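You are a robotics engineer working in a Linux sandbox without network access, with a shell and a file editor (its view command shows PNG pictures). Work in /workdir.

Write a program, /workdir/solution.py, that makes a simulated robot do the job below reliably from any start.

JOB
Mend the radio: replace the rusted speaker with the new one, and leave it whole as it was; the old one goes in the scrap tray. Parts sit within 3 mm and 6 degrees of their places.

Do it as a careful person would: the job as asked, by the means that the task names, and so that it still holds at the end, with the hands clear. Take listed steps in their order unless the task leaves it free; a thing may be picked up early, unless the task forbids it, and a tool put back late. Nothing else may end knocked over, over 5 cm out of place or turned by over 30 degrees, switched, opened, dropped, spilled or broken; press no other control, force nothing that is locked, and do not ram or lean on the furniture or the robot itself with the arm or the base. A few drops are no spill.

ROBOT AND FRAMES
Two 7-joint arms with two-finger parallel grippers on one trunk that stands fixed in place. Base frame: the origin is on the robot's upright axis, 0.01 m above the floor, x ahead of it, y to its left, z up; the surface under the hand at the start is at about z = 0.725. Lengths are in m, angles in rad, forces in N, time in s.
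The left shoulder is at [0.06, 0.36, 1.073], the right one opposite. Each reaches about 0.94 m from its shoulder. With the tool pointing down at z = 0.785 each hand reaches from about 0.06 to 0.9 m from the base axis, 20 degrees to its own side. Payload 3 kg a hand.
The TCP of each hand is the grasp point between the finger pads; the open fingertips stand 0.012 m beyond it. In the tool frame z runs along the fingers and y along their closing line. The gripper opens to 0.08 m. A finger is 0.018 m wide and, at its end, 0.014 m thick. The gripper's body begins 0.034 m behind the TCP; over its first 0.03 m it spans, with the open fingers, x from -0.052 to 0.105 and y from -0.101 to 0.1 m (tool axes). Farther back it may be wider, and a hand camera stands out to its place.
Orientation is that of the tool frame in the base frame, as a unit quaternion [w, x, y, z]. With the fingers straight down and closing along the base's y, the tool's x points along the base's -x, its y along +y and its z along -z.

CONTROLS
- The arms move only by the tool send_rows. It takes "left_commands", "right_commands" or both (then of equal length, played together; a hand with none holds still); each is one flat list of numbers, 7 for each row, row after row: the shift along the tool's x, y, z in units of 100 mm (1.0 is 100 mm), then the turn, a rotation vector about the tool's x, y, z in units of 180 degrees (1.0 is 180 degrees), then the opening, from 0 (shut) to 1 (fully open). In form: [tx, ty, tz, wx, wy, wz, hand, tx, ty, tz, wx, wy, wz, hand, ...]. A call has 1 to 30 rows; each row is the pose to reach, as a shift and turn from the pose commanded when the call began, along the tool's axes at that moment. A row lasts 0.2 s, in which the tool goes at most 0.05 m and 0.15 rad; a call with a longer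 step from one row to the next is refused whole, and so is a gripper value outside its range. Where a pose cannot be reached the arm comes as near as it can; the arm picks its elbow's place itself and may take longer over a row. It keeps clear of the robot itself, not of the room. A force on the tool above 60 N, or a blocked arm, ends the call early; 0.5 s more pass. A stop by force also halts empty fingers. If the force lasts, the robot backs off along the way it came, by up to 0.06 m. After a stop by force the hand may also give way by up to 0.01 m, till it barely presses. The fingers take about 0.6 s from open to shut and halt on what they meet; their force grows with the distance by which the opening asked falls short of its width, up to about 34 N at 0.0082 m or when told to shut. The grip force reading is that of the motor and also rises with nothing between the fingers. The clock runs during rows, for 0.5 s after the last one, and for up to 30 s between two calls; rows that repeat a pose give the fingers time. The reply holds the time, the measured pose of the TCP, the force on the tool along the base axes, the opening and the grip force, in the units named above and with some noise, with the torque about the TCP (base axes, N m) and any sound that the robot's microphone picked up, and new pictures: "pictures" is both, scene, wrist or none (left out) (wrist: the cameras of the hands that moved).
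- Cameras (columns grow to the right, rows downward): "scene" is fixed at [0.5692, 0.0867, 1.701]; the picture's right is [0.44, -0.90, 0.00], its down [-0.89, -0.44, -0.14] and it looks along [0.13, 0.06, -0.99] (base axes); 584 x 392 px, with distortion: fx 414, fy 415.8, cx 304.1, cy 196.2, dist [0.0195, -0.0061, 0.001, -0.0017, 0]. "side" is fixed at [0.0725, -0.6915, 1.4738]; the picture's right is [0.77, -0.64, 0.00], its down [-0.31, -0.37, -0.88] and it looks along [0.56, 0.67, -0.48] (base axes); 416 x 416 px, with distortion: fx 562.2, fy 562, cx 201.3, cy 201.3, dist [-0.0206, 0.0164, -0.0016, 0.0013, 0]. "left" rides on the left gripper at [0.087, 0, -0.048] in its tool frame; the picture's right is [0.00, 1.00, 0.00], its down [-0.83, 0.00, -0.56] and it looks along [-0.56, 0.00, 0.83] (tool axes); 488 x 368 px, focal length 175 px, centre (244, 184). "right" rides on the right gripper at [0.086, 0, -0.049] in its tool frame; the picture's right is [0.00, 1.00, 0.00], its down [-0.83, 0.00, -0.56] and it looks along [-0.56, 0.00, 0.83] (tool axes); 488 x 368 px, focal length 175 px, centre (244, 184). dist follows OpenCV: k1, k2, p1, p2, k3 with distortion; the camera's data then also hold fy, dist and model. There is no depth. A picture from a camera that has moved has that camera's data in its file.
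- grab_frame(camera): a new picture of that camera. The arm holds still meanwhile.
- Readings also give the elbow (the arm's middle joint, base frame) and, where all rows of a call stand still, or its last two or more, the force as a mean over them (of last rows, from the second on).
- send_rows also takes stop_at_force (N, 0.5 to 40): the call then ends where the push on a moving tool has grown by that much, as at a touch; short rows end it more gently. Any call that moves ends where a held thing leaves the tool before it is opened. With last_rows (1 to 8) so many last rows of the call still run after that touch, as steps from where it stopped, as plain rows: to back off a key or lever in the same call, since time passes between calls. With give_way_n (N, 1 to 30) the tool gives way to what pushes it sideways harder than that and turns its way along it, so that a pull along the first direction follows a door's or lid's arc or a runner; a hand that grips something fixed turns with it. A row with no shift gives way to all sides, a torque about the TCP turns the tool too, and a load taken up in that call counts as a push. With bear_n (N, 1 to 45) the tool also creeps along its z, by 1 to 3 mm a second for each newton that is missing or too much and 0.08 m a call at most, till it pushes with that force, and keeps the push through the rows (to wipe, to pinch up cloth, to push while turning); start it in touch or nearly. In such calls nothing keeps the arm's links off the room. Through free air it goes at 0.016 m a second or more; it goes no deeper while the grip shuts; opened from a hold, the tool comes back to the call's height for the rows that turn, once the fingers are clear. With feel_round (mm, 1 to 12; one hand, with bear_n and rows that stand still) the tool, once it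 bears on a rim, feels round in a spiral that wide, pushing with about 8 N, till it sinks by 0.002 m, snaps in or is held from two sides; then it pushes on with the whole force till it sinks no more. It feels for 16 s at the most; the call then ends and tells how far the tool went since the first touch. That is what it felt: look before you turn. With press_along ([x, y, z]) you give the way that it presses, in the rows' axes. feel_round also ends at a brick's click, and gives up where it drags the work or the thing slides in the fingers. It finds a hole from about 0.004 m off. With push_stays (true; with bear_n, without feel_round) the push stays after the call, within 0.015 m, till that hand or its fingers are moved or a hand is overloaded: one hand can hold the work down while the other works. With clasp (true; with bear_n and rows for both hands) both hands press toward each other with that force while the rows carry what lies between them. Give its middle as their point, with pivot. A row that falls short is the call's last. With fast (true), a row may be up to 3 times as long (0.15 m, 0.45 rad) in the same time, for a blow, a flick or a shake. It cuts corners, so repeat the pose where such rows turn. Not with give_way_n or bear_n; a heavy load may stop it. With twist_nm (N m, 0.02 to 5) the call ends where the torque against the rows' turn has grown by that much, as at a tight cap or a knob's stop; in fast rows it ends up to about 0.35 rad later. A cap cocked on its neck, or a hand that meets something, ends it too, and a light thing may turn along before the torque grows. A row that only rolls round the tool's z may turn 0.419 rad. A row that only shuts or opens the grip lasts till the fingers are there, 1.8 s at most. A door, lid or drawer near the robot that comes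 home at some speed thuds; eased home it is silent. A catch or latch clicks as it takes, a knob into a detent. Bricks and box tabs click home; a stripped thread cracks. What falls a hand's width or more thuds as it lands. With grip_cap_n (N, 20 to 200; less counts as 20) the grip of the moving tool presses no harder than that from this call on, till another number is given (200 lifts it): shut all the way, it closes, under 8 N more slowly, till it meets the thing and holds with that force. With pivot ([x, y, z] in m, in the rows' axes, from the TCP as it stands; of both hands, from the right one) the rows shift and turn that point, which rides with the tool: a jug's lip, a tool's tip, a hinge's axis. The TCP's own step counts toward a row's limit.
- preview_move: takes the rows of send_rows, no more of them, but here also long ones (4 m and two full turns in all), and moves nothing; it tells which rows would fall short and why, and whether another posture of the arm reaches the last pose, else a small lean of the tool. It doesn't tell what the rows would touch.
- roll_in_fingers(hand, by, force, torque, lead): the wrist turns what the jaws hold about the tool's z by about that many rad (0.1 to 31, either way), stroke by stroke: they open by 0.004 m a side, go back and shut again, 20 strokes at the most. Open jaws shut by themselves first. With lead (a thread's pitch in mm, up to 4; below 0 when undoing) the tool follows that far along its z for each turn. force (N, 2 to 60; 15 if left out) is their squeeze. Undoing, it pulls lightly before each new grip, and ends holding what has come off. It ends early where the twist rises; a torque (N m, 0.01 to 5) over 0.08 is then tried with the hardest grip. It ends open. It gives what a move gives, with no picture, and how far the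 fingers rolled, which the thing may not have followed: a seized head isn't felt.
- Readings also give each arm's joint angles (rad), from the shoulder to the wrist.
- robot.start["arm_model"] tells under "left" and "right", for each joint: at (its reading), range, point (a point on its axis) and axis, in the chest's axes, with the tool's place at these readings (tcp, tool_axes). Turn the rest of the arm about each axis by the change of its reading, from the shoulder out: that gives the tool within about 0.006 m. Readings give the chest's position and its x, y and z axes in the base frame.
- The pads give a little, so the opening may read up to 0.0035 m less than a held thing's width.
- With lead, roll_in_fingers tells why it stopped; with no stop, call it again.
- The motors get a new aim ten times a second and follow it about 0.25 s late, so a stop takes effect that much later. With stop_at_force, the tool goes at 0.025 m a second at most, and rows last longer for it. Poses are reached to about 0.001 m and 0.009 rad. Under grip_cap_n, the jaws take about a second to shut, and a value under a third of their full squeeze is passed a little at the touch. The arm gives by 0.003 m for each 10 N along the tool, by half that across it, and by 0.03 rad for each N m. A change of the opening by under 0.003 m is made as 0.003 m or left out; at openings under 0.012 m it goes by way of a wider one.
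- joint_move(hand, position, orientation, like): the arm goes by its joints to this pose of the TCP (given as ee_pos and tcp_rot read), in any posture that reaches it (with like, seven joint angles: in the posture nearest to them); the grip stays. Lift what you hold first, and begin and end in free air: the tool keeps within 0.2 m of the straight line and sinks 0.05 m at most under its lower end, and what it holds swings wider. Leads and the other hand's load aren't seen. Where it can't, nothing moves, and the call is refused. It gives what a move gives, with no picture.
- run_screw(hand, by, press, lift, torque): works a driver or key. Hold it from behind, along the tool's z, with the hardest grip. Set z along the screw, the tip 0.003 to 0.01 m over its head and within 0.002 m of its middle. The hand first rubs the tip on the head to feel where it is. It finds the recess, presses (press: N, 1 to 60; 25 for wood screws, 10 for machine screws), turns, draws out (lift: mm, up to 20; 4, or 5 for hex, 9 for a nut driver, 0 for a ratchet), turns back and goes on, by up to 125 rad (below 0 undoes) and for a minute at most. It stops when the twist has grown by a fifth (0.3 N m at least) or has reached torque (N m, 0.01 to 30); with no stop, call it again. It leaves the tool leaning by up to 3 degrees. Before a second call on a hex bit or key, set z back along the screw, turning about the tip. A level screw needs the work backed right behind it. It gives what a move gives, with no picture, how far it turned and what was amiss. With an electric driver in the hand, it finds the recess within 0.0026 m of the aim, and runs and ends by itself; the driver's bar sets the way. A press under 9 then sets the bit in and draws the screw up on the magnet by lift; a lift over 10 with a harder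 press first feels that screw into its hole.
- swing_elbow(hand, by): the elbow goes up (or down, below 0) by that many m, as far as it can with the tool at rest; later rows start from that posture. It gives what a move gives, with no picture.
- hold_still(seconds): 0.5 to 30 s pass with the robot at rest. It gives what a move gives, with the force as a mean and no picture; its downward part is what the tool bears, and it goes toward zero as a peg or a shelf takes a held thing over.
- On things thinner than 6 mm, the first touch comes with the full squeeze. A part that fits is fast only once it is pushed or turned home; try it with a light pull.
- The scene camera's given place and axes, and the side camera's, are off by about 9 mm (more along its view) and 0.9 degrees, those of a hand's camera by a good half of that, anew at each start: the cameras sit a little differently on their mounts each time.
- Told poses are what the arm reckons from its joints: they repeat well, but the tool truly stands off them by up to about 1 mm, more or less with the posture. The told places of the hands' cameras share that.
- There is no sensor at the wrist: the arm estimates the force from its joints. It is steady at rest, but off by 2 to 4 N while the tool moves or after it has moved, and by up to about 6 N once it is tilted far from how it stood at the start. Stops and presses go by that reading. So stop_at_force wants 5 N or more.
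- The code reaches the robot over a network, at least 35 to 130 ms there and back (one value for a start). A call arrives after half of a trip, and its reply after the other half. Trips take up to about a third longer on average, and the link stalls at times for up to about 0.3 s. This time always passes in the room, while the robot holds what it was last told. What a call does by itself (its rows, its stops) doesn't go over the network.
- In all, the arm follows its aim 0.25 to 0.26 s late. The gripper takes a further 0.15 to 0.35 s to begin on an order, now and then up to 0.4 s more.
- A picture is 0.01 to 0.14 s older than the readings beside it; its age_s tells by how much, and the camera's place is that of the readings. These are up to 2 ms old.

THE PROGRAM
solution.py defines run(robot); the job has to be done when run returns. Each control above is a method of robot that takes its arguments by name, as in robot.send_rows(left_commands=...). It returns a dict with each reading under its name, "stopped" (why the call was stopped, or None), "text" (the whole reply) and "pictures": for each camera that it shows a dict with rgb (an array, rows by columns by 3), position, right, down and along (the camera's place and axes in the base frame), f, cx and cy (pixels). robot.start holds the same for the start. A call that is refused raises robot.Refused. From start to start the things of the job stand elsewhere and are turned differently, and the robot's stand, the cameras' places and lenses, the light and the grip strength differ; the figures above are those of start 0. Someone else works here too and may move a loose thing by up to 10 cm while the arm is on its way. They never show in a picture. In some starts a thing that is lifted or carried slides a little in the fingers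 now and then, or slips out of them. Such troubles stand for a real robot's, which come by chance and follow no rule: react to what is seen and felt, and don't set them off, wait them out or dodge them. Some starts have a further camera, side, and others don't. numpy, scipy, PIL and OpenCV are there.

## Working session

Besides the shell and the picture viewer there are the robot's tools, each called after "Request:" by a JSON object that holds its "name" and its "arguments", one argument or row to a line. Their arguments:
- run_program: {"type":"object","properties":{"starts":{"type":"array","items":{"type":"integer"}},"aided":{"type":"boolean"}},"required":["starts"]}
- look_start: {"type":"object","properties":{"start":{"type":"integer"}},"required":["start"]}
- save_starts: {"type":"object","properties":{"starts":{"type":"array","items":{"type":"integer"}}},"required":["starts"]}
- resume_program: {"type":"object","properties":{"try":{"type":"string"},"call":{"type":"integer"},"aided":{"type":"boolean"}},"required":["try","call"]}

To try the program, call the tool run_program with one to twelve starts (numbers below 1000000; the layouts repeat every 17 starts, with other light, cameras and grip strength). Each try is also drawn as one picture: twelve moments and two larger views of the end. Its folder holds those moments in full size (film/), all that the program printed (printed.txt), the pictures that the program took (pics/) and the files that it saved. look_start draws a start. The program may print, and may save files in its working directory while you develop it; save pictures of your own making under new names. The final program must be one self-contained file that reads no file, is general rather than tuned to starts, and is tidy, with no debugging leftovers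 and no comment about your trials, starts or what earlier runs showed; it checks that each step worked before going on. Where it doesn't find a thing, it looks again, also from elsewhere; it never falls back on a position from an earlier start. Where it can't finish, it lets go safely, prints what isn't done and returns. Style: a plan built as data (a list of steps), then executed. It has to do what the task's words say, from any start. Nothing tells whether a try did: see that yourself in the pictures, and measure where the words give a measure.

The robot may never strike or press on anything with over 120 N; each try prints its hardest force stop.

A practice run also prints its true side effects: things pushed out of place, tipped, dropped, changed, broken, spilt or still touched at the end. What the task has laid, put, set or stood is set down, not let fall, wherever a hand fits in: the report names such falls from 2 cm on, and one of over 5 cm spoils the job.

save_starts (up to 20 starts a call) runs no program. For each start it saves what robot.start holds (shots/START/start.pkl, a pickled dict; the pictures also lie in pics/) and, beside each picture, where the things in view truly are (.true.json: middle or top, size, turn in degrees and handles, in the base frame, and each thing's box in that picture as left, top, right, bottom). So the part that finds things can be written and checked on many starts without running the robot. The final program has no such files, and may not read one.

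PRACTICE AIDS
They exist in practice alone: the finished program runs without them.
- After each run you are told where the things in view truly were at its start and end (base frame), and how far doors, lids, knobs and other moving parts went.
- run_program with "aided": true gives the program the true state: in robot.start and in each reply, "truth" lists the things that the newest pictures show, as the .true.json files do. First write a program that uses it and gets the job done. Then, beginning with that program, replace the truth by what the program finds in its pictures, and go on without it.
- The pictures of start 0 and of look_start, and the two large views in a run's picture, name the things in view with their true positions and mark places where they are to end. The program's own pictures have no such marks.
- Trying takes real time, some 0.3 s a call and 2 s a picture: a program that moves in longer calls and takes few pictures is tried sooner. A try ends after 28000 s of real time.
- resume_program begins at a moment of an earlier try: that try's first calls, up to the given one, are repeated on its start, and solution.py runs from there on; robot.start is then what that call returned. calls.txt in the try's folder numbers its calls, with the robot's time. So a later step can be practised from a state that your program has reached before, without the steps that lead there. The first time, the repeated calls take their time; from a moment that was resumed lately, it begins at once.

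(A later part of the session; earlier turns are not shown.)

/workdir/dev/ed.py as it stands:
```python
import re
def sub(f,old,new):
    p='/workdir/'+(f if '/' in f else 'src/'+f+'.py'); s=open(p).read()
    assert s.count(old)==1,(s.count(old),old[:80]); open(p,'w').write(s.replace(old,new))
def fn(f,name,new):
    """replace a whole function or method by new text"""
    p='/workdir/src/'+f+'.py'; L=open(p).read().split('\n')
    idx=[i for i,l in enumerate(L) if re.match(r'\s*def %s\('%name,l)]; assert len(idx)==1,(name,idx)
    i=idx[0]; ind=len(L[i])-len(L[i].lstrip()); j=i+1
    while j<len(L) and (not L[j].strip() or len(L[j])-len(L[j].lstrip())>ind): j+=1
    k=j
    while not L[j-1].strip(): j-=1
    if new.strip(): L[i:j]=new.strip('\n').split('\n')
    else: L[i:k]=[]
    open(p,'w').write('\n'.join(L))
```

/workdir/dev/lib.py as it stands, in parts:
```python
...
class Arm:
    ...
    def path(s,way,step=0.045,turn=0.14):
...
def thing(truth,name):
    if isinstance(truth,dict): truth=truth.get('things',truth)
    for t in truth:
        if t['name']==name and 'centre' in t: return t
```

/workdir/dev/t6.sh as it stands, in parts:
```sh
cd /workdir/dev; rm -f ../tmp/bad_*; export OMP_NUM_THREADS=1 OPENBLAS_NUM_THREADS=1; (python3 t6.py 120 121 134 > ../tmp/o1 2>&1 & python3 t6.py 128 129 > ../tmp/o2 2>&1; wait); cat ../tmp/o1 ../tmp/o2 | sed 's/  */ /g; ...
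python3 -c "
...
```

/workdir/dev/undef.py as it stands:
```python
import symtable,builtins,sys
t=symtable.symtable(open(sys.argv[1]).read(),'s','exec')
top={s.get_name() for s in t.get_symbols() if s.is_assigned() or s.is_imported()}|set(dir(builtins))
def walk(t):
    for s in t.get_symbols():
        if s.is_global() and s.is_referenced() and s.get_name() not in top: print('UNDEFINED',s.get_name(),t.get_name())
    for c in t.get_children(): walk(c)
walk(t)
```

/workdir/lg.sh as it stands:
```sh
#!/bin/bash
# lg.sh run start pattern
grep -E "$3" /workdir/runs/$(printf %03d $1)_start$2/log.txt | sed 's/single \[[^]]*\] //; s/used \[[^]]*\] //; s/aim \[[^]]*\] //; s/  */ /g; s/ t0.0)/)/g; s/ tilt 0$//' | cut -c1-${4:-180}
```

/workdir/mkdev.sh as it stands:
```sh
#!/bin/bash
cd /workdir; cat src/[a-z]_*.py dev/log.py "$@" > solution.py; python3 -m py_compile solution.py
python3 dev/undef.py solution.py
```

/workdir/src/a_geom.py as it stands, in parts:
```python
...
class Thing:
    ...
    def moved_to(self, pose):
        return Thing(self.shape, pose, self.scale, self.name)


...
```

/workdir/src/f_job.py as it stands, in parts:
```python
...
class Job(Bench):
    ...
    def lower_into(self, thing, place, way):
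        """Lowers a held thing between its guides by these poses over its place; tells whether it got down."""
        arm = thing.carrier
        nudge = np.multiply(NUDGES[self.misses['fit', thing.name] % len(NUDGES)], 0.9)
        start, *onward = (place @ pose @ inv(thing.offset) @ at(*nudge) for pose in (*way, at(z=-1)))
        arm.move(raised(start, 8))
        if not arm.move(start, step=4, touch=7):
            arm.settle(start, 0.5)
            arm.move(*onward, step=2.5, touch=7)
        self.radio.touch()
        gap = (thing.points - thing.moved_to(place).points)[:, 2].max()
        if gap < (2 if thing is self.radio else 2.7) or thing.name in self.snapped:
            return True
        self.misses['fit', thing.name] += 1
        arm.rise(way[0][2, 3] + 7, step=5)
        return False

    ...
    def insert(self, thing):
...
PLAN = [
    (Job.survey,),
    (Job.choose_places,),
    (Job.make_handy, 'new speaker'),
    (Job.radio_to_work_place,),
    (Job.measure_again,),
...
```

```bash
cd /workdir; cat > tmp/e.py <<'E'
import sys,glob; sys.path.insert(0,'/workdir/dev')
from ed import *
sub('f_job','''        gap = (thing.points - thing.moved_to(place).points)[:, 2].max()
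        if gap < (2 if thing is self.radio else 2.7) or thing.name in self.snapped:
''','''        gaps = (thing.points - thing.moved_to(place).points)[:, 2]
        if thing.name in self.snapped or (gaps.mean() < 1.8 if thing is self.radio else gaps.max() < 2.7):
''')
E
python3 tmp/e.py; cat > tmp/x.py <<'E'
PLAN[5:]=[PLAN[-2],PLAN[3],PLAN[-2],PLAN[3],PLAN[-2],PLAN[-1]]
E
./mkdev.sh tmp/x.py
```

```text
(no output)
```

Request:
{"name": "run_program", "arguments": {
  "starts": [258,267,245,242,255,248],
  "aided": true
}}

```text
start 258: the program ran to its end; ended at 277 s after 169 calls; force stops 0; side effects: none; picture: runs/064_start258/film.png
truly, at the start (base frame, m): new speaker middle [0.706, -0.091, 0.734], turned -126.0 degrees; radio chassis middle [0.815, 0.115, 0.776], turned -98.0 degrees; flat battery pack middle [0.811, 0.091, 0.778], turned -98.0 degrees; belt clip middle [0.82, 0.15, 0.793], turned -98.0 degrees; scrap tray top [0.748, 0.347, 0.732], turned -98.0 degrees; log book middle [0.57, -0.344, 0.737], turned -94.0 degrees; scrap tray middle [0.748, 0.347, 0.739], turned -98.0 degrees; radio housing middle [0.821, 0.167, 0.765], turned -98.0 degrees
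truly, at the end (base frame, m): new speaker middle [0.619, 0.064, 0.734], turned -126.0 degrees; radio chassis middle [0.816, 0.116, 0.776], turned -98.0 degrees; flat battery pack middle [0.812, 0.092, 0.778], turned -98.0 degrees; belt clip middle [0.821, 0.15, 0.793], turned -98.0 degrees; scrap tray top [0.748, 0.347, 0.732], turned -98.0 degrees; yellow t-shirt middle [0.739, -0.499, 0.732], its own corners (two of the hem, then the upper outer ends) [[0.989, -0.254, 0.729], [0.916, -0.747, 0.729], [0.563, -0.845, 0.73], [0.928, -0.227, 0.73]], the middle of its top edge [0.859, -0.605, 0.734], 61% lying open; log book middle [0.57, -0.344, 0.737], turned -94.0 degrees; scrap tray middle [0.748, 0.347, 0.739], turned -98.0 degrees; torch middle [0.703, -0.849, 0.771], turned -98.0 degrees; radio housing middle [0.822, 0.168, 0.765], turned -98.0 degrees
[88] lower_into radio False touch at [-0.82 -1.09 16.71 -3.18  0.24  0.18]
[169] The radio is mended.
calls 169 pics 43 sim 278 real 242

start 267: the program ran to its end; ended at 401 s after 226 calls; force stops 0; side effects: none; picture: runs/064_start267/film.png
truly, at the start (base frame, m): new speaker middle [0.651, 0.037, 0.742], turned -125.0 degrees; radio chassis middle [0.79, 0.207, 0.787], turned -92.0 degrees; flat battery pack middle [0.789, 0.181, 0.789], turned -92.0 degrees; belt clip middle [0.791, 0.245, 0.805], turned -92.0 degrees; scrap tray top [0.698, 0.431, 0.739], turned -92.0 degrees; log book middle [0.599, -0.277, 0.744], turned -88.0 degrees; scrap tray middle [0.698, 0.431, 0.746], turned -92.0 degrees
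truly, at the end (base frame, m): new speaker middle [0.591, 0.07, 0.742], turned -139.0 degrees; radio chassis middle [0.79, 0.207, 0.787], turned -92.0 degrees; flat battery pack middle [0.789, 0.181, 0.789], turned -92.0 degrees; belt clip middle [0.791, 0.244, 0.805], turned -92.0 degrees; scrap tray top [0.698, 0.431, 0.739], turned -92.0 degrees; scrap tray middle [0.698, 0.431, 0.746], turned -92.0 degrees; yellow t-shirt middle [0.784, -0.412, 0.74], its own corners (two of the hem, then the upper outer ends) [[1.004, -0.14, 0.737], [0.988, -0.638, 0.737], [0.648, -0.775, 0.738], [0.941, -0.12, 0.738]], the middle of its top edge [0.915, -0.504, 0.741], 61% lying open; log book middle [0.599, -0.277, 0.744], turned -88.0 degrees; radio housing middle [0.791, 0.263, 0.775], turned -92.0 degrees
[40] make handy new speaker: the load slipped in the left hand
[148] radio to holder: the load slipped in the left hand
[195] lower_into radio False touch at [ 0.41  0.18  2.64 -0.66 -0.12  0.01]
[226] The radio is mended.
calls 226 pics 58 sim 401 real 380

start 245: the program ran to its end; ended at 270 s after 162 calls; force stops 0; side effects: none; picture: runs/064_start245/film.png
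truly, at the start (base frame, m): new speaker middle [0.752, -0.012, 0.747], turned -73.0 degrees; radio chassis middle [0.812, 0.209, 0.792], turned -92.0 degrees; flat battery pack middle [0.811, 0.184, 0.793], turned -92.0 degrees; belt clip middle [0.813, 0.246, 0.809], turned -92.0 degrees; scrap tray top [0.719, 0.433, 0.744], turned -92.0 degrees; log book middle [0.62, -0.274, 0.748], turned -88.0 degrees
truly, at the end (base frame, m): new speaker middle [0.619, -0.137, 0.747], turned -74.0 degrees; radio chassis middle [0.812, 0.21, 0.792], turned -91.0 degrees; flat battery pack middle [0.811, 0.184, 0.793], turned -91.0 degrees; belt clip middle [0.813, 0.247, 0.809], turned -91.0 degrees; scrap tray top [0.719, 0.433, 0.744], turned -92.0 degrees; scrap tray middle [0.719, 0.433, 0.751], turned -92.0 degrees; log book middle [0.62, -0.274, 0.748], turned -88.0 degrees; yellow t-shirt middle [0.806, -0.41, 0.745], its own corners (two of the hem, then the upper outer ends) [[1.026, -0.138, 0.742], [1.009, -0.636, 0.742], [0.669, -0.773, 0.743], [0.963, -0.118, 0.743]], the middle of its top edge [0.936, -0.502, 0.746], 61% lying open; radio housing middle [0.812, 0.265, 0.779], turned -91.0 degrees; earpiece case middle [0.89, -0.754, 0.753], turned -92.0 degrees
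[162] The radio is mended.
calls 162 pics 42 sim 270 real 235

start 242: the program ran to its end; ended at 277 s after 166 calls; force stops 0; side effects: none; picture: runs/064_start242/film.png
truly, at the start (base frame, m): new speaker middle [0.659, 0.029, 0.749], turned -80.0 degrees; radio chassis middle [0.808, 0.168, 0.793], turned -96.0 degrees; flat battery pack middle [0.805, 0.143, 0.794], turned -96.0 degrees; belt clip middle [0.811, 0.203, 0.809], turned -96.0 degrees; scrap tray top [0.73, 0.397, 0.747], turned -96.0 degrees; scrap tray middle [0.73, 0.397, 0.754], turned -96.0 degrees; radio housing middle [0.812, 0.221, 0.78], turned -96.0 degrees; log book middle [0.584, -0.302, 0.751], turned -92.0 degrees
truly, at the end (base frame, m): new speaker middle [0.652, 0.305, 0.749], turned -81.0 degrees; radio chassis middle [0.808, 0.168, 0.793], turned -96.0 degrees; flat battery pack middle [0.806, 0.143, 0.794], turned -96.0 degrees; belt clip middle [0.812, 0.204, 0.809], turned -96.0 degrees; scrap tray top [0.73, 0.397, 0.747], turned -96.0 degrees; scrap tray middle [0.73, 0.397, 0.754], turned -96.0 degrees; yellow t-shirt middle [0.759, -0.45, 0.747], its own corners (two of the hem, then the upper outer ends) [[0.998, -0.194, 0.744], [0.947, -0.689, 0.744], [0.598, -0.802, 0.745], [0.936, -0.169, 0.745]], the middle of its top edge [0.884, -0.55, 0.748], 61% lying open; log book middle [0.584, -0.302, 0.751], turned -92.0 degrees; radio housing middle [0.812, 0.222, 0.78], turned -96.0 degrees
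[36] still v16 new speaker False e0.00 c-0.00 TRUE d[-37.4 -61.7  -0.1] yaw+0.0 tilt 0
[166] The radio is mended.
calls 166 pics 45 sim 277 real 237

start 255: the program ran to its end; ended at 270 s after 168 calls; force stops 0; side effects: none; picture: runs/064_start255/film.png
truly, at the start (base frame, m): new speaker middle [0.674, 0.047, 0.732], turned -121.0 degrees; radio chassis middle [0.806, 0.1, 0.772], turned -100.0 degrees; flat battery pack middle [0.802, 0.077, 0.774], turned -100.0 degrees; belt clip middle [0.813, 0.133, 0.787], turned -100.0 degrees; scrap tray top [0.748, 0.334, 0.729], turned -100.0 degrees; log book middle [0.546, -0.35, 0.734], turned -96.0 degrees
truly, at the end (base frame, m): new speaker middle [0.605, 0.049, 0.732], turned -121.0 degrees; radio chassis middle [0.806, 0.1, 0.772], turned -100.0 degrees; flat battery pack middle [0.802, 0.077, 0.774], turned -100.0 degrees; belt clip middle [0.812, 0.133, 0.787], turned -100.0 degrees; scrap tray top [0.748, 0.334, 0.729], turned -100.0 degrees; yellow t-shirt middle [0.709, -0.511, 0.73], its own corners (two of the hem, then the upper outer ends) [[0.967, -0.276, 0.727], [0.876, -0.765, 0.727], [0.52, -0.85, 0.728], [0.908, -0.246, 0.728]], the middle of its top edge [0.824, -0.622, 0.731], 61% lying open; log book middle [0.546, -0.35, 0.734], turned -96.0 degrees; scrap tray middle [0.748, 0.334, 0.736], turned -100.0 degrees; radio housing middle [0.814, 0.149, 0.761], turned -100.0 degrees
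[118] lower_into radio False touch at [ 1.29 -1.58 16.39 -3.6  -0.27  0.19]
[168] The radio is mended.
calls 168 pics 43 sim 270 real 248

start 248: the program ran to its end; ended at 263 s after 160 calls; force stops 0; side effects: none; picture: runs/064_start248/film.png
truly, at the start (base frame, m): new speaker middle [0.637, 0.04, 0.731], turned -89.0 degrees; radio chassis middle [0.79, 0.221, 0.772], turned -93.0 degrees; flat battery pack middle [0.789, 0.198, 0.774], turned -93.0 degrees; belt clip middle [0.792, 0.254, 0.788], turned -93.0 degrees; scrap tray top [0.701, 0.446, 0.729], turned -93.0 degrees; scrap tray middle [0.701, 0.446, 0.737], turned -93.0 degrees; log book middle [0.592, -0.26, 0.735], turned -89.0 degrees; radio housing middle [0.791, 0.271, 0.761], turned -93.0 degrees
truly, at the end (base frame, m): new speaker middle [0.58, 0.009, 0.731], turned -89.0 degrees; radio chassis middle [0.79, 0.221, 0.772], turned -92.0 degrees; flat battery pack middle [0.789, 0.198, 0.774], turned -92.0 degrees; belt clip middle [0.792, 0.255, 0.788], turned -92.0 degrees; scrap tray top [0.701, 0.446, 0.729], turned -93.0 degrees; scrap tray middle [0.701, 0.446, 0.737], turned -93.0 degrees; yellow t-shirt middle [0.775, -0.398, 0.73], its own corners (two of the hem, then the upper outer ends) [[0.999, -0.13, 0.727], [0.975, -0.627, 0.727], [0.633, -0.759, 0.728], [0.936, -0.108, 0.728]], the middle of its top edge [0.904, -0.492, 0.731], 61% lying open; log book middle [0.592, -0.26, 0.735], turned -89.0 degrees; radio housing middle [0.791, 0.272, 0.761], turned -92.0 degrees; torch middle [0.773, -0.749, 0.774], turned -93.0 degrees; earpiece case middle [0.854, -0.743, 0.737], turned -93.0 degrees
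[160] The radio is mended.
calls 160 pics 42 sim 263 real 245
```

```bash
cd /workdir; grep -h 'lower_into radio True' runs/064*/log.txt | sed 's/.*at //' | tr -s ' ' | tr '\n' ' '; echo; grep -h 'held v.* radio' runs/064*/log.txt | sed 's/.*wide //; s/used.*\] e/e/; s/ c[0-9.]*//g; s/TRUE.*tilt/t/; s/TRUE.*//' | tr -s ' ' | tr '\n' '|'; echo; ./lg.sh 64 267 'held|lie|PINCH|!!|text' 170 | awk '$1>=140' | sed 's/alt c.*TRUE/TRUE/' | cut -c1-150
```

```text
[ 0.47 0.36 0.13 0.09 -0. -0.12] [ 0.71 0.34 0.22 0.01 -0.11 0.06] [0.49 0.15 0.2 0.02 0. 0.13] [0.04 0.64 0.16 0.14 0.16 0.03] [ 0.26 0.5 0.13 0.21 0.08 -0.13] [-0.44 0.34 0.16 0.17 0.06 0.19] [-0.14 0.15 -0.42 -0.02 -0.18 0.11] [ 0.45 0.3 -0.52 0.04 0.05 0.1 ] [ 0.17 -0.1 -0.34 0.14 -0.13 0.19] [-0.35 0.38 0.55 0.13 0.24 0.26] [-0.39 0.31 0.58 -0.11 0.04 0.11] [-0.36 0.47 0.21 -0.07 0.09 -0.05] [-0.06 0.15 -0.24 0.03 -0.16 -0.19] [-0. 0.06 -0.06 -0.12 -0.1 -0.28] [ 0.67 0.48 0.06 0.01 -0.29 -0.03] [ 0.68 0.02 0.96 0.21 -0.12 -0.24] [ 0.34 0.59 1.14 0.31 -0.14 0.09] [0.15 0.1 0.86 0.17 0.2 0.07] 
[-7.99 1.24 0.23] e0.70 e0.74 t 0|[-5.63 0.89 -0.04] e0.71 e0.73 t 0|[-7.21 1.06 0.32] e0.72 e0.76 t 0|[0.19 0.35 0.39] e0.76 e0.76 t 0|[-0.2 0.41 0.36] e0.74 e0.76 t 0|[-3.66 0.98 -0.04] e0.76 e0.70 t 0|[-0.68 -0.17 0.19] e0.76 e0.74 t 0|[-0.43 0.08 -0.05] e0.77 e0.77 t 0|[-0.28 0.12 0.15] e0.84 e0.84 t 0|[-0.91 -1.15 0.11] e0.75 e0.78 t 0|[-6.93 -0.09 0.05] e0.72 e0.69 t 0|[-12.41 1.07 -0.19] e0.75 e0.50 t 0|[-6.04 -0.26 0.05] e0.76 e0.68 t 1|[-0.34 0.28 0.02] e0.72 e0.72 t 0|[0. 0.06 0.03] e0.75 e0.76 t 1|[-0.65 0.25 -0.04] e0.74 e0.68 t 0|[-3.54 0.62 0.08] e0.70 e0.67 t 0|[-11.47 0.64 -0.24] e0.82 e0.75 t 0|[-11.52 0.59 -0.29] e0.80 e0.74 t 0|[-11.38 0.83 -0.02] e0.82 e0.79 t 0|[-8.28 2.88 1.5 ] SLID e0.31 e0.84 t 1|[-10.81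 0.87 -0. ] e0.78 e0.76 t 0|
 148 text: ['stopped in row 9 (left hand): the held thing left the tool; the commanded pose is now the measured one']
 148 !! radio to holder: the load slipped in the left hand
 155 lie v45 radio True c0.73 e0.84 g0.31 tilt 12 at [12. 51. -5.] TRUE d[-0.2 -0.8 -0. ] yaw+0.0 tilt 12
 156 PINCH left radio cost 0 (787.6 178.0 804.8 y-99.5 t14.2) w67.6 o80.0 d14.0
 163 let_go radio (667.0 592.1 735.1 y-1.7) held at [ 0.06 0.17 -0.31 0.26 -0.14 0.14] push -2.5
 174 lie v49 radio True c0.90 e0.87 g0.31 tilt 0 at [-1. 56. 33.] TRUE d[ 0.2 -0.6 -0.1] yaw+0.6
 184 held v52 radio wide [-11.38 0.83 -0.02] e0.82 c0.29 e0.79 c0.33 TRUE d[-0.3 -0.4 0.2] yaw+0.2
 195 !! lower_into radio False touch at [ 0.41 0.18 2.64 -0.66 -0.12 0.01]
 197 held v53 radio wide [-8.28 2.88 1.5 ] SLID e0.31 c0.32 e0.84 c0.32 TRUE d[-0.6 -8.9 1.7] yaw+0.4 tilt 1
 200 let_go radio (668.9 592.6 735.1 y-1.7) held at [ 0.09 0.51 0.73 0.76 -0.13 0.01] push -2.5
 216 held v57 radio wide [-10.81 0.87 -0. ] e0.78 c0.31 e0.76 c0.34 TRUE d[-0.3 -0.5 0.2] yaw+0.0
 219 let_go radio (789.8 206.7 743.1 y-1.7) held at [0.15 0.1 0.86 0.17 0.2 0.07] push 0.7
 226 !! The radio is mended.
```

```bash
cd /workdir && ls && cp -r src bak/11 && ./mkdev.sh && wc -l solution.py && cat src/f_job.py
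```

```text
__pycache__
bak
dev
lg.sh
mk.sh
mkdev.sh
mkfinal.sh
mkres.sh
mv.sh
pics
runs
shots
solution.py
src
start0
tmp
tools.py
2257 solution.py
# ---------------------------------------------------------------- the job

# A part that does not go in is offered again with each of these small shifts.
NUDGES = [(0, 0), (0, 0), (1, 0), (-1, 0), (0, 1), (0, -1),
          (2, 0), (-2, 0), (1, 1), (-1, -1), (1, -1), (-1, 1)]
# The radio goes in with its antenna end first, and up to the stop there before the other end comes down.
INTO_HOLDER = motion([(0, y, z, pitch, 0, 0)
                      for y, z, pitch in ((-2, 21, -4), (-2, 9, -4), (0.9, 5.5, -2), (0.7, 1.4, 0))])

Hold = namedtuple('Hold', 'arm tool width')  # the tool's pose in the frame of a thing's place


def tool_for(thing, grip, pose=None):
    """The tool's pose for a grip on a thing, as it lies or at another pose."""
    height = grip.floor * thing.scale + 1 + fingertip_depth(grip.lean)
    place = thing.pose if pose is None else pose
    return place @ at(0, grip.y * thing.scale, height) @ pointing_down(grip.yaw, grip.lean)


def hold_for(arm, thing, grip):
    return Hold(arm, tool_for(thing, grip, np.eye(4)), grip.width * thing.scale)


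def hold_on(thing):
    return Hold(thing.carrier, inv(thing.offset), thing.carrier.width)


def laid(thing, hold, most=1):
    """The pose in which a held thing meets a floor: as nearly upright as the hand allows, or less."""
    hand = hand_points(hold.width + 20)
    for share in np.linspace(most, 0, 16):
        pose = between(swing(hold.tool[:3, 2] + 1e-6, (0, 0, -1)), np.eye(4), share)
        pose = at(*-(pose @ thing.middle)[:2, 3] + thing.middle[:2, 3]) @ pose
        lowest = thing.moved_to(pose).points[:, 2].min()
        under = lowest - (carry(pose @ hold.tool, hand)[:, 2] - 4 * (hand[:, 2] < -30)).min()
        if under < 9:
            break
    return raised(pose, max(under, 0) - lowest)


class Job(Bench):
    def __init__(self, robot):
        super().__init__(robot)
        self.first_views = []

    # -- choosing places and grips

    def grips_of(self, thing):
        if thing is not self.radio:
            return PARTS[thing.name].grips
        reaches = self.left.spare_reach(tool_for(thing, RADIO_GRIPS[0], self.seat('radio'))) > 5
        return RADIO_GRIPS[:1] if reaches else RADIO_GRIPS[1:]

    def parking_holds(self, thing, hold):
        """How a hand with this hold would lay a thing down, and how the left one would take it again."""
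        return [hold._replace(tool=laid(thing, hold) @ hold.tool),
                hold_for(self.left, thing, self.grips_of(thing)[0])]

    def clash(self, tool, opening, obstacles):
        """How much of a hand would be among the obstacles."""
        points = carry(tool, hand_points(opening))
        heights = obstacles[self.cells(points)]
        return np.maximum(self.table + heights + 4 * (heights > 0) - points[:, 2], 0).sum()

    def free_places(self, thing, holds, near, spare, margin, ignore=(), turn=0):
        """Poses on bare table, nearest first, at which these holds on a thing have the reach and the room."""
        obstacles = self.obstacles(thing, *ignore)
        room = np.minimum(self.room(obstacles == 0), self.room(self.table_top()) - 25)
        yaw = yaw_of(self.things['holder'].pose) + turn
        yaw -= holds[0].arm.overturn(yaw + yaw_of(holds[0].tool))
        footprint = thing.moved_to(at(yaw=yaw)).points[:, :2]
        spots = self.AREA[::2, ::2][room[::2, ::2] > margin]
        least_room = in_batches(lambda some: room[self.cells(some[:, None] + footprint)].min(1), spots)
        spots, obstacles = spots[least_room > margin], widen(obstacles, 1)
        for x, y in spots[np.argsort(norm(spots - near, axis=1))]:
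            pose = at(x, y, self.table, yaw)
            if all(arm.spare_reach(pose @ tool) > spare and not self.clash(pose @ tool, width + 20, obstacles)
                   for arm, tool, width in holds):
                yield pose

    def best_place(self, thing, holds, near, ignore=(), turns=(0,)):
        """A free place, well within reach and with room round it if there is one."""
        return next((place for turn in turns for spare, margin in ((70, 24), (45, 22), (25, 20), (12, 10))
                     for place in self.free_places(thing, holds, near, spare, margin, ignore, turn)), None)

    def choose_grip(self, thing):
        """An arm and a grip for a thing: the left hand's plain grip, if that has the reach and the room."""
        if thing.carrier:
            return self.left, self.grips_of(thing)[0]
        turns = sorted(range(-90, 91, 15), key=abs) if thing.shape.round else (0, 180)
        leans = (0,) if thing is self.radio else (0, 10, -10, 17, -20, 22, 27)
        obstacles, grips, options = self.obstacles(thing), self.grips_of(thing), []
        for lean, arm, turn, grip in itertools.product(leans, (self.left, self.right), turns, grips):
            grip = grip._replace(yaw=grip.yaw + turn, lean=grip.lean + lean)
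            tool = tool_for(thing, grip)
            spare = arm.spare_reach(tool)
            if spare > 3 and not arm.overturn(yaw_of(tool)):
                cost = 2 * self.clash(tool, self.opening_for(thing, grip), obstacles) + max(0, 18 - spare)
                options.append((cost, arm, grip))
        if not options:
            raise Trouble(f'no hand can get at the {thing.name}')
        return min(options, key=lambda option: option[0])[1:]

    def opening_for(self, thing, grip):
        width = grip.width * thing.scale
        if thing.shape.round and thing.carrier is self.radio:
            return width / 2 + LEDGE_DISTANCE * thing.scale - 14
        return width + 15

    # -- handling

    def locate(self, thing, view):
        """Updates a resting thing, and the radio if it lies in that; tells whether it was near its place."""
        outer, before = thing.carrier or thing, thing.pose
        if not self.track(outer, view):
            self.lose(outer, f'the {outer.name} is not where it was')
        if apart(before, thing.pose)[0] > 15:
            return False
        if thing.carrier and thing.name not in self.snapped and not self.track(thing, view, 3):
            self.lose(thing, f'the {thing.name} is not in its seat')
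        return True

    def still_there(self, thing, view):
        others = self.others(thing) + view.hands
        return quality(refine(view, thing, others, thing.pose, (0.7, 0.7, 0.3, 0, 0, 0.5))) > 0.8

    def inspect(self, thing):
        middle = (thing.pose @ at(z=thing.shape.high[2] / 2))[:3, 3]
        if thing.carrier:
            middle = (self.radio.pose @ at(0, 5, 35))[:3, 3]
        return self.locate(thing, self.look_at(self.left, middle, 140, yaw_of(self.radio.pose), 82))

    def poise(self, arm, thing, grip):
        """Brings the open fingertips to just above a thing."""
        side = (0, 0.7, -0.7)[self.misses['grasp', thing.name] % 3]
        depth = (thing.shape.high[2] - grip.floor) * thing.scale + 3
        goal = raised(tool_for(thing, grip), depth) @ at(y=side)
        arm.move(raised(goal, arm.aim[2, 3] - goal[2, 3]))
        if arm.move(goal, step=5, touch=9):
            self.lose(thing, f'the hand met something above the {thing.name}')
        arm.settle(goal, 0.5 if thing.shape.round and thing.carrier else 0.9)
        return depth

    def grasp(self, arm, thing, grip, depth):
        """Lowers the poised fingers round a thing and shuts them; gives its pose in the tool's frame."""
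        goal = tool_for(thing, grip)
        thing.touch()
        if arm.rise(-depth, step=3, touch=7):
            if arm.pose[2, 3] > goal[2, 3] + 2.5:
                self.misses['grasp', thing.name] += 1
                self.lose(thing, f'a finger met something beside the {thing.name}')
            arm.rise(0.7)
        if not arm.shut_on(grip.width * thing.scale, 2.5):
            self.lose(thing, f'the fingers missed the {thing.name}')
        thing.askew, thing.fallen = arm is self.right or grip != self.grips_of(thing)[0], False
        x, _, z, _, pitch, _ = steps_of(inv(arm.pose) @ goal)
        return motion([x, 0, z, 0, pitch, 0]) @ inv(tool_for(thing, grip, np.eye(4)))

    def lift(self, arm):
        """Draws a held thing straight up, clear of what it lay in."""
        load = carry(inv(arm.pose), self.held_by(arm).points)
        height = self.clearing(arm.pose, load, self.relief(self.standing()))
        arm.rise(max(height - arm.pose[2, 3], 8), step=5, rest=1)

    def pick_up(self, thing):
        for _ in range(4):
            if thing.shape.round:
                thing.put(at(*thing.pose[:3, 3], yaw_of(self.radio.pose)), thing.carrier)
            arm, grip = self.choose_grip(thing)
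            self.stand_by(self.other(arm))
            self.travel(arm, raised(tool_for(thing, grip), 70), self.opening_for(thing, grip))
            if not self.locate(thing, self.look(arm)):
                continue
            depth = self.poise(arm, thing, grip)
            if self.still_there(thing.carrier or thing, self.look(arm)):
                thing.carrier, thing.offset = arm, self.grasp(arm, thing, grip, depth)
                return self.lift(arm)
        raise Trouble(f'the {thing.name} keeps moving')

    def fetch(self, thing):
        """Gets a thing squarely into the left hand's plain grip, laying it down in between if need be."""
        for _ in range(4):
            if not isinstance(thing.carrier, Arm):
                self.pick_up(thing)
            if not thing.askew:
                return
            self.park(thing)
        raise Trouble(f'the {thing.name} cannot be gripped squarely')

    def let_go(self, arm, pose, carrier=None):
        """Leaves a thing at a pose, backs off and feels that the fingers are empty."""
        thing = self.held_by(arm)
        offset = thing.offset
        thing.put(pose, carrier)
        thing.touch()
        opening = self.opening_for(thing, self.grips_of(thing)[0]) if carrier else arm.width + 16
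        arm.open_to(opening)
        arm.advance(-45, step=8)
        arm.open_to(0)
        if arm.width > 1:
            thing.carrier, thing.offset, thing.askew, arm.load = arm, offset, True, arm.width
            raise Trouble(f'the {thing.name} clings to a finger')
        arm.open_to(opening)

    def set_down(self, thing, place, lie):
        """Puts a held thing down on the table or the tray's floor; gives a picture of it."""
        arm, goal = thing.carrier, place @ lie @ inv(thing.offset)
        self.travel(arm, raised(goal, HEADROOM + 4))
        arm.rise(-HEADROOM - 11, step=4, touch=7)
        early = arm.pose[2, 3] > goal[2, 3] + 7
        self.let_go(arm, at(*(arm.pose - goal)[:2, 3]) @ place)
        view = self.look(arm)
        if early:
            self.bare[self.cells(thing.points)] = False
            self.lose(thing, f'the {thing.name} came to rest too high')
        return view

    def park(self, thing):
        """Lays a held thing upright on the table where the left hand can take it again."""
        near = self.places.get(thing.name, thing.pose)[:2, 3]
        if tilt_of(thing.offset) < 180 - FROM_BELOW:
            self.hand_over(thing)
        lie, holds = laid(thing, hold_on(thing)), self.parking_holds(thing, hold_on(thing))
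        place = self.best_place(thing, holds, near, turns=(0, 45, -45, 90, -90, 135, -135, 180))
        if place is None:
            raise Trouble(f'there is no room for the {thing.name}')
        view = self.set_down(thing, place, lie)
        if tilt_of(lie) > 5:
            self.inspect(thing)
        else:
            self.locate(thing, view)
        thing.touch()

    def lower_into(self, thing, place, way):
        """Lowers a held thing between its guides by these poses over its place; tells whether it got down."""
        arm = thing.carrier
        nudge = np.multiply(NUDGES[self.misses['fit', thing.name] % len(NUDGES)], 0.9)
        start, *onward = (place @ pose @ inv(thing.offset) @ at(*nudge) for pose in (*way, at(z=-1)))
        arm.move(raised(start, 8))
        if not arm.move(start, step=4, touch=7):
            arm.settle(start, 0.5)
            arm.move(*onward, step=2.5, touch=7)
        self.radio.touch()
        gaps = (thing.points - thing.moved_to(place).points)[:, 2]
        if thing.name in self.snapped or (gaps.mean() < 1.8 if thing is self.radio else gaps.max() < 2.7):
            return True
        self.misses['fit', thing.name] += 1
        arm.rise(way[0][2, 3] + 7, step=5)
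        return False

    def bear_down(self, arm, force):
        """Brings the push of touching fingers to a force, unless a snap fit gives before."""
        snapped = self.snapped
        for _ in range(12):
            if abs(norm(arm.force) - force) < 3 or self.snapped != snapped:
                break
            arm.strain(force)

    def touch_down(self, arm, goal):
        """Sets the fingertips on a surface at about the goal."""
        if not arm.move(raised(goal, 8), step=5, touch=9):
            arm.settle(raised(goal, 8), 1)
        if not arm.rise(-18, step=3, touch=7) or abs(arm.pose[2, 3] - goal[2, 3]) > 4:
            raise Trouble('the radio is not as high as it should be there')

    def pull_off(self, thing):
        """Undoes a snap fit: one hand holds the radio down, the other pulls the part."""
        radio, snap = self.radio, PARTS[thing.name].snap
        puller, holder = (self.left, self.right)[::1 if snap.puller == 'left' else -1]
        self.inspect(radio)
        self.radio_to_work_place()
        self.travel(self.left, raised(self.two_hand_tools(thing, radio.pose)[self.left], 40))
        tools = self.two_hand_tools(thing, radio.pose)
        self.travel(holder, raised(tools[holder], 40), snap.down.width * radio.scale)
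        self.travel(puller, raised(tools[puller], 40), self.opening_for(thing, snap.pull))
        self.touch_down(holder, tools[holder])
        offset = self.grasp(puller, thing, snap.pull, self.poise(puller, thing, snap.pull))
        idle, gripped = puller.force[2], puller.pose
        for more in np.arange(7, 16, 0.5):
            pull, risen = idle - puller.force[2], puller.pose[2, 3] > gripped[2, 3] + 7
            if risen or pull > 48 or thing.name not in self.snapped:
                break
            with suppress(Overload):
                self.bear_down(holder, min(1.5 * pull + 16, 53))
                puller.strain(idle - pull - more)
        if thing.name in self.snapped and risen and pull < 4:
            self.count_snaps(-1)
        if thing.name in self.snapped or not puller.load:
            puller.move(gripped, step=2)
            raise Trouble(f'the {thing.name} does not come off')
        thing.carrier, thing.offset = puller, offset
        puller.move(raised(gripped, puller.pose[2, 3] - gripped[2, 3]), step=4)
        holder.move(tools[holder], step=6)
        holder.open_to(holder.width + 9)
        holder.advance(-35, step=6)
        self.stand_by(holder)
< truncated lines 316-398 >
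...radio.touch()

    def make_room(self, thing):
        """Takes away a part that lies against or under a thing; failing that, drags the thing free."""
        near = widen(self.relief([thing]), 4) > 0
        for other in self.others(thing):
            bears_it = other.carrier and other.radius > 2 * thing.radius
            loose = not (other.carrier or other.lost or self.scrapped(other))
            if other.name in PARTS and (bears_it or loose) and near[self.cells(other.points)].any():
                lie = inv(other.pose) @ thing.pose
                self.pick_up(other)
                self.park(other)
                return thing.put(other.pose @ lie if bears_it else thing.pose)
        self.drag_free(thing)

    def hand_over(self, thing):
        """Rights a thing that is held upside down by passing it to the other hand."""
        giver = thing.carrier
        taker, held = self.other(giver), inv(thing.offset)
        meeting = at(*self.places.get('radio', self.seat('radio'))[:2, 3], self.table + 190)
        facing = {arm: meeting @ motion([0, 0, 0, -90 * arm.sign, 0, 0]) for arm in (giver, taker)}

        def cost(option):
            pinch, pose = option
            return pinch.cost + 0.2 * max(apart(facing[arm] @ pointing_down(), pose @ tool)[1]
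                                          for arm, tool in ((giver, held), (taker, pinch.tool)))

        ways = pinches(thing.moved_to(np.eye(4)), giver.hand(held), -100)[:30]
        if not ways:
            raise Trouble(f'the {thing.name} cannot be handed over')
        poses = facing[taker] @ lattice(None, None, None, None, None, (180, 15))
        pinch, pose = min(itertools.product(ways, poses), key=cost)
        pinch = pinch._replace(tool=pose @ pinch.tool)
        self.clear_hands()
        giver.move(pose @ held @ at(z=-100), pose @ held, step=30)
        giver.settle(pose @ held, 0.7)
        taker.move(pinch.tool @ at(z=-140), pinch.tool @ at(z=-35), opening=pinch.opening)
        try:
            self.close_on(taker, thing, pinch, touch=16)  # a level hand feels forces poorly
            giver.open_to(giver.width + 16)
        finally:
            giver.advance(-140, step=15)
        self.stand_by(giver)
        taker.move(meeting @ pointing_down(-45 * taker.sign))

    def scrapped(self, thing):
        points = carry(inv(self.tray.pose), thing.points)
        return (thing.name == 'old speaker' and not thing.carrier and points[:, 2].mean() < TRAY_RIM
                and np.all(np.abs(points[:, :2]) < self.tray.shape.high[:2]))

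    def rests_well(self, thing):
        """Tells whether a thing that was found lies upright on the table or in its seat, and notes that."""
        seat = self.seat(thing.name)
        x, y, z, *_ = steps_of(inv(seat) @ thing.pose)
        turn = 0 if thing.shape.round else wrap(yaw_of(thing.pose) - yaw_of(seat))
        lowest, highest = np.sort(carry(thing.frame, thing.shape.corner * (1, 1, 0))[:, 2])[[0, -1]]
        if highest - lowest < 2.5 and np.all(np.abs([x, y, z, turn]) < (2.2, 2.2, 3, 3)):
            thing.put(level(thing.pose, seat[2, 3]), None if thing is self.radio else self.radio)
        elif thing.pose[2, 2] > 0 and highest < self.table + 4:
            thing.put(level(thing.pose, self.table))
        else:
            return False
        return True

    def retrieve(self, thing, overviews=()):
        """Finds a lost thing and, unless it rests well, takes it as it lies and lays it on the table."""
        for _ in range(5):
            self.find(thing, overviews)
            overviews, at_rest = (), self.rests_well(thing)
            way = None if at_rest else self.choose_pinch(thing)
            if at_rest or self.scrapped(thing) and not (way and thing.fallen):
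                thing.lost = False
                return
            if not way:
                self.make_room(thing)
                continue
            arm, pinch = way
            self.misses['pinch', thing.name] += 1
            thing.fallen = False
            self.stand_by(self.other(arm))
            self.travel(arm, pinch.tool @ at(z=-55), pinch.opening)
            self.close_on(arm, thing, pinch)
            self.lift(arm)
            if thing.name == 'old speaker':
                return
            thing.lost = True
            self.park(thing)
        raise Trouble(f'no hand can get at the {thing.name}')

    def gather(self):
        """Gets back whatever is lost, with empty hands."""
        for thing in self.things.values():
            if thing.lost:
                self.empty_hands()
                if thing is self.tray:
                    self.find_tray(self.lookouts(thing.pose[:2, 3]))
                else:
                    self.retrieve(thing)

    def take_stock(self):
        """Looks whether the radio and the parts on the table still lie where they were left."""
        self.empty_hands()
        self.clear_hands()
        for name in ('radio', *PARTS):
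            thing = self.things.get(name)
            if thing and not (thing.carrier or thing.lost or self.scrapped(thing)):
                with suppress(Trouble):
                    self.inspect(thing)

    def empty_hands(self):
        for arm in (self.left, self.right):
            if self.held_by(arm):
                self.park(self.held_by(arm))

    # -- the steps of the plan

    def survey(self):
        """Finds the radio, the tray, the new speaker and the free parts of the table."""
        self.stand_by(self.right)
        self.look(self.left)
        self.look(self.right)
        self.things = {}
        views = list(self.lookouts())
        self.measure_table()
        self.things['radio'] = self.radio = radio = self.find_radio(views)
        self.first_views = self.measure_radio([(-70, 62), (0, 60), (0, 88)])
        self.things['holder'] = Thing(HOLDER, radio.pose, radio.scale, 'holder')
        self.find_tray(views)
        for name, part in PARTS.items():
            self.things[name] = Thing(part.shape, self.home(name), radio.scale, name)
            self.things[name].carrier = radio
        self.things['new speaker'].put(at(z=self.table))
        self.retrieve(self.things['new speaker'], views)

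    def choose_places(self):
        """Keeps a place for the radio where both hands reach it, and one for the battery."""
        radio, battery, speaker = (self.things[name] for name in ('radio', 'battery', 'new speaker'))
        on_radio = [hold_for(self.right, radio, PARTS[name].snap.down) for name in ('clip', 'chassis')]
        on_radio.append(hold_for(self.left, radio, *self.grips_of(radio)))
        on_battery = self.parking_holds(battery, hold_for(self.right, battery, PARTS['battery'].snap.pull))
        spots = self.free_places(radio, on_radio, radio.pose[:2, 3], 45, 28, [speaker])
        for place, ignore in itertools.product(itertools.islice(spots, 0, 40, 4), ([], [speaker])):
            self.places = {'radio': place}
            beside = self.best_place(battery, on_battery, place[:2, 3], ignore)
            if beside is not None:
                self.places['battery'] = beside
                return
        raise Trouble('there is no room to work on the table')

    def make_handy(self, name):
        """Moves a loose part that is in the way, or that the left hand can't take plainly."""
        thing = self.things[name]
        if not thing.carrier:
            crowded = widen(self.obstacles(thing), 3)[self.cells(thing.points)].any()
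            kept, self.places = self.places, {}
            arm, grip = self.choose_grip(thing)
            try:
                if crowded or arm is self.right or grip.lean:
                    self.pick_up(thing)
            finally:
                self.places = kept
        if thing.carrier:
            self.park(thing)

    def radio_to_work_place(self):
        radio = self.radio
        if not radio.carrier and max(apart(radio.pose, self.places['radio'])) > 20:
            self.pick_up(radio)
        if radio.carrier:
            self.locate(radio, self.set_down(radio, self.places['radio'], laid(radio, hold_on(radio))))

    def measure_again(self):
        """Views of the radio from all sides give a better size for it and its parts."""
        radio, holder = self.radio, self.things['holder']
        self.measure_radio([(-90, 60), (0, 88), (0, 50), (70, 62)])
        for name in PARTS:
            thing = self.things[name]
            thing.scale, thing.sightings = radio.scale, []
            if thing.carrier:
                thing.offset = self.home(name)
        at_first = radio.moved_to(holder.pose)
        for view in self.first_views:
            self.track(at_first, view, 3)
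        holder.scale = radio.scale
        holder.put(at_first.pose)

    def take_out(self, name):
        thing = self.things[name]
        if name in self.snapped:
            self.pull_off(thing)
        elif thing.carrier is self.radio:
            self.pick_up(thing)
        self.make_handy(name)
        self.places.pop(name, None)

    def scrap(self, name):
        thing, arm = self.things[name], self.left
        if not self.scrapped(thing):
            if thing.carrier is not arm:
                self.fetch(thing)
            lie = laid(thing, hold_on(thing), most=0)
            floor = at(*self.tray.pose[:2, 3], self.table + TRAY_FLOOR, -yaw_of(lie @ inv(thing.offset)))
            self.travel(arm, raised(floor, TRAY_RIM + 10) @ lie @ inv(thing.offset))
            self.check_tray(self.look(arm))
            view = self.set_down(thing, floor, lie)
            self.check_tray(view)
            self.locate(thing, view)
        if not self.scrapped(thing):
            self.lose(thing, f'the {name} is not in the tray')

    def insert(self, thing):
        part, radio, arm = PARTS[thing.name], self.radio, self.left
        for tries in range(1, 7):
            self.fetch(thing)
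            height = max((62 - part.home[1]) * radio.scale, 20) + 6
            self.travel(arm, raised(self.seat(thing.name), height) @ inv(thing.offset))
            view = self.look(arm)
            self.track_held(arm, view)
            if self.locate(radio, view) and not thing.askew:
                if part.hugs and tries > 1:
                    self.things[part.base].sightings = []
                    self.track(self.things[part.base], view, 2)
                way = at(z=part.entry * radio.scale + 3), at(z=1.4)
                if self.lower_into(thing, self.seat(thing.name), way):
                    return self.let_go(arm, self.seat(thing.name), radio)
                thing.askew = tries % 2 == 0
        if part.base:
            self.things[part.base].lost = True
        raise Trouble(f'the {thing.name} does not go in')

    def put_in(self, name):
        thing, part = self.things[name], PARTS[name]
        if part.base:
            self.put_in(part.base)
        if thing.carrier is not self.radio or thing.fallen:
            self.insert(thing)
            if not (self.inspect(thing) or self.inspect(thing)):
                raise Trouble('the radio keeps moving')
        if part.snap and name not in self.snapped:
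            self.press_home(thing)
            if name not in self.snapped:
                self.pick_up(thing)
                raise Trouble(f'the {name} does not snap in')
        if part.snap:
            thing.offset = self.home(name)

    def radio_to_holder(self):
        radio, arm, place = self.radio, self.left, self.things['holder'].pose
        for tries in range(1, 7):
            if not radio.carrier and max(apart(radio.pose, place)) < 3:
                return
            self.fetch(radio)
            self.travel(arm, raised(place, 14 + HEADROOM) @ inv(radio.offset))
            self.track_held(arm, self.look(arm))
            if radio.askew:
                continue
            if self.lower_into(radio, place, INTO_HOLDER):
                self.let_go(arm, place)
                self.inspect(radio)
            radio.askew = tries % 2 == 0
        raise Trouble('the radio does not go into its holder')

    def clear_hands(self):
        for arm in (self.right, self.left):
            self.stand_by(arm)

    def release(self, arm):
        """Lowers whatever is between the shut fingers until it rests, and leaves it there."""
        if arm.opening == 0 and arm.width > 1:
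            arm.open_to(0)
        if arm.opening == 0 and arm.width > 1:
            arm.rise(self.table - arm.aim[2, 3], step=5, touch=7)
            arm.open_to(arm.width + 8)

    def let_go_of_all(self):
        for arm in (self.left, self.right):
            self.release(arm)

    def recover(self):
        """After trouble: notes what has left the fingers, and gets the hands without a load clear."""
        free = [arm for arm in (self.left, self.right) if not (arm.load and self.held_by(arm))]
        for name, thing in self.things.items():
            if name in self.snapped:
                free += [thing.carrier] * (isinstance(thing.carrier, Arm) and thing.carrier not in free)
                thing.put(self.radio.pose @ self.home(name), self.radio)
                thing.lost = thing.fallen = False
            elif thing.carrier in free:
                thing.put(thing.pose)
                thing.lost = thing.fallen = True
                self.radio.touch()
        for arm in free:
            self.release(arm)
        for arm in free:
            if arm.aim[2, 3] < self.table + 120:
                arm.rise(min(self.table + 120 - arm.aim[2, 3], 80), step=10)


STACK = ['clip', 'battery', 'chassis', 'can', 'board', 'ring']
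PLAN = [
    (Job.survey,),
    (Job.choose_places,),
    (Job.make_handy, 'new speaker'),
    (Job.radio_to_work_place,),
    (Job.measure_again,),
    *[(Job.take_out, name) for name in STACK],
    (Job.scrap, 'old speaker'),
    (Job.put_in, 'new speaker'),
    *[(Job.put_in, name) for name in reversed(STACK)],
    (Job.radio_to_holder,),
    (Job.clear_hands,),
]


def describe(step):
    return ' '.join([step[0].__name__.replace('_', ' '), *step[1:]])


def attempt(job, step, tries=10):
    """Does a step, mending what goes wrong on the way; tells whether that worked."""
    for count in range(tries):
        try:
            if count:
                job.recover()
                if count % 3 == 0:
                    job.take_stock()
                job.gather()
            step[0](job, *step[1:])
            return True
        except (*FAULTS, job.robot.Refused) as trouble:
            print(f'{describe(step)}: {trouble}')
    return False


def give_up(job):
    for action in (job.recover, job.empty_hands, job.recover, job.let_go_of_all, job.clear_hands):
        with suppress(*FAULTS, job.robot.Refused):
            action()


def run(robot):
    job = Job(robot)
    for index, step in enumerate(PLAN):
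        if not attempt(job, step):
            give_up(job)
            print('Not done: ' + ', '.join(map(describe, PLAN[index:])))
            return
    print('The radio is mended.')
```

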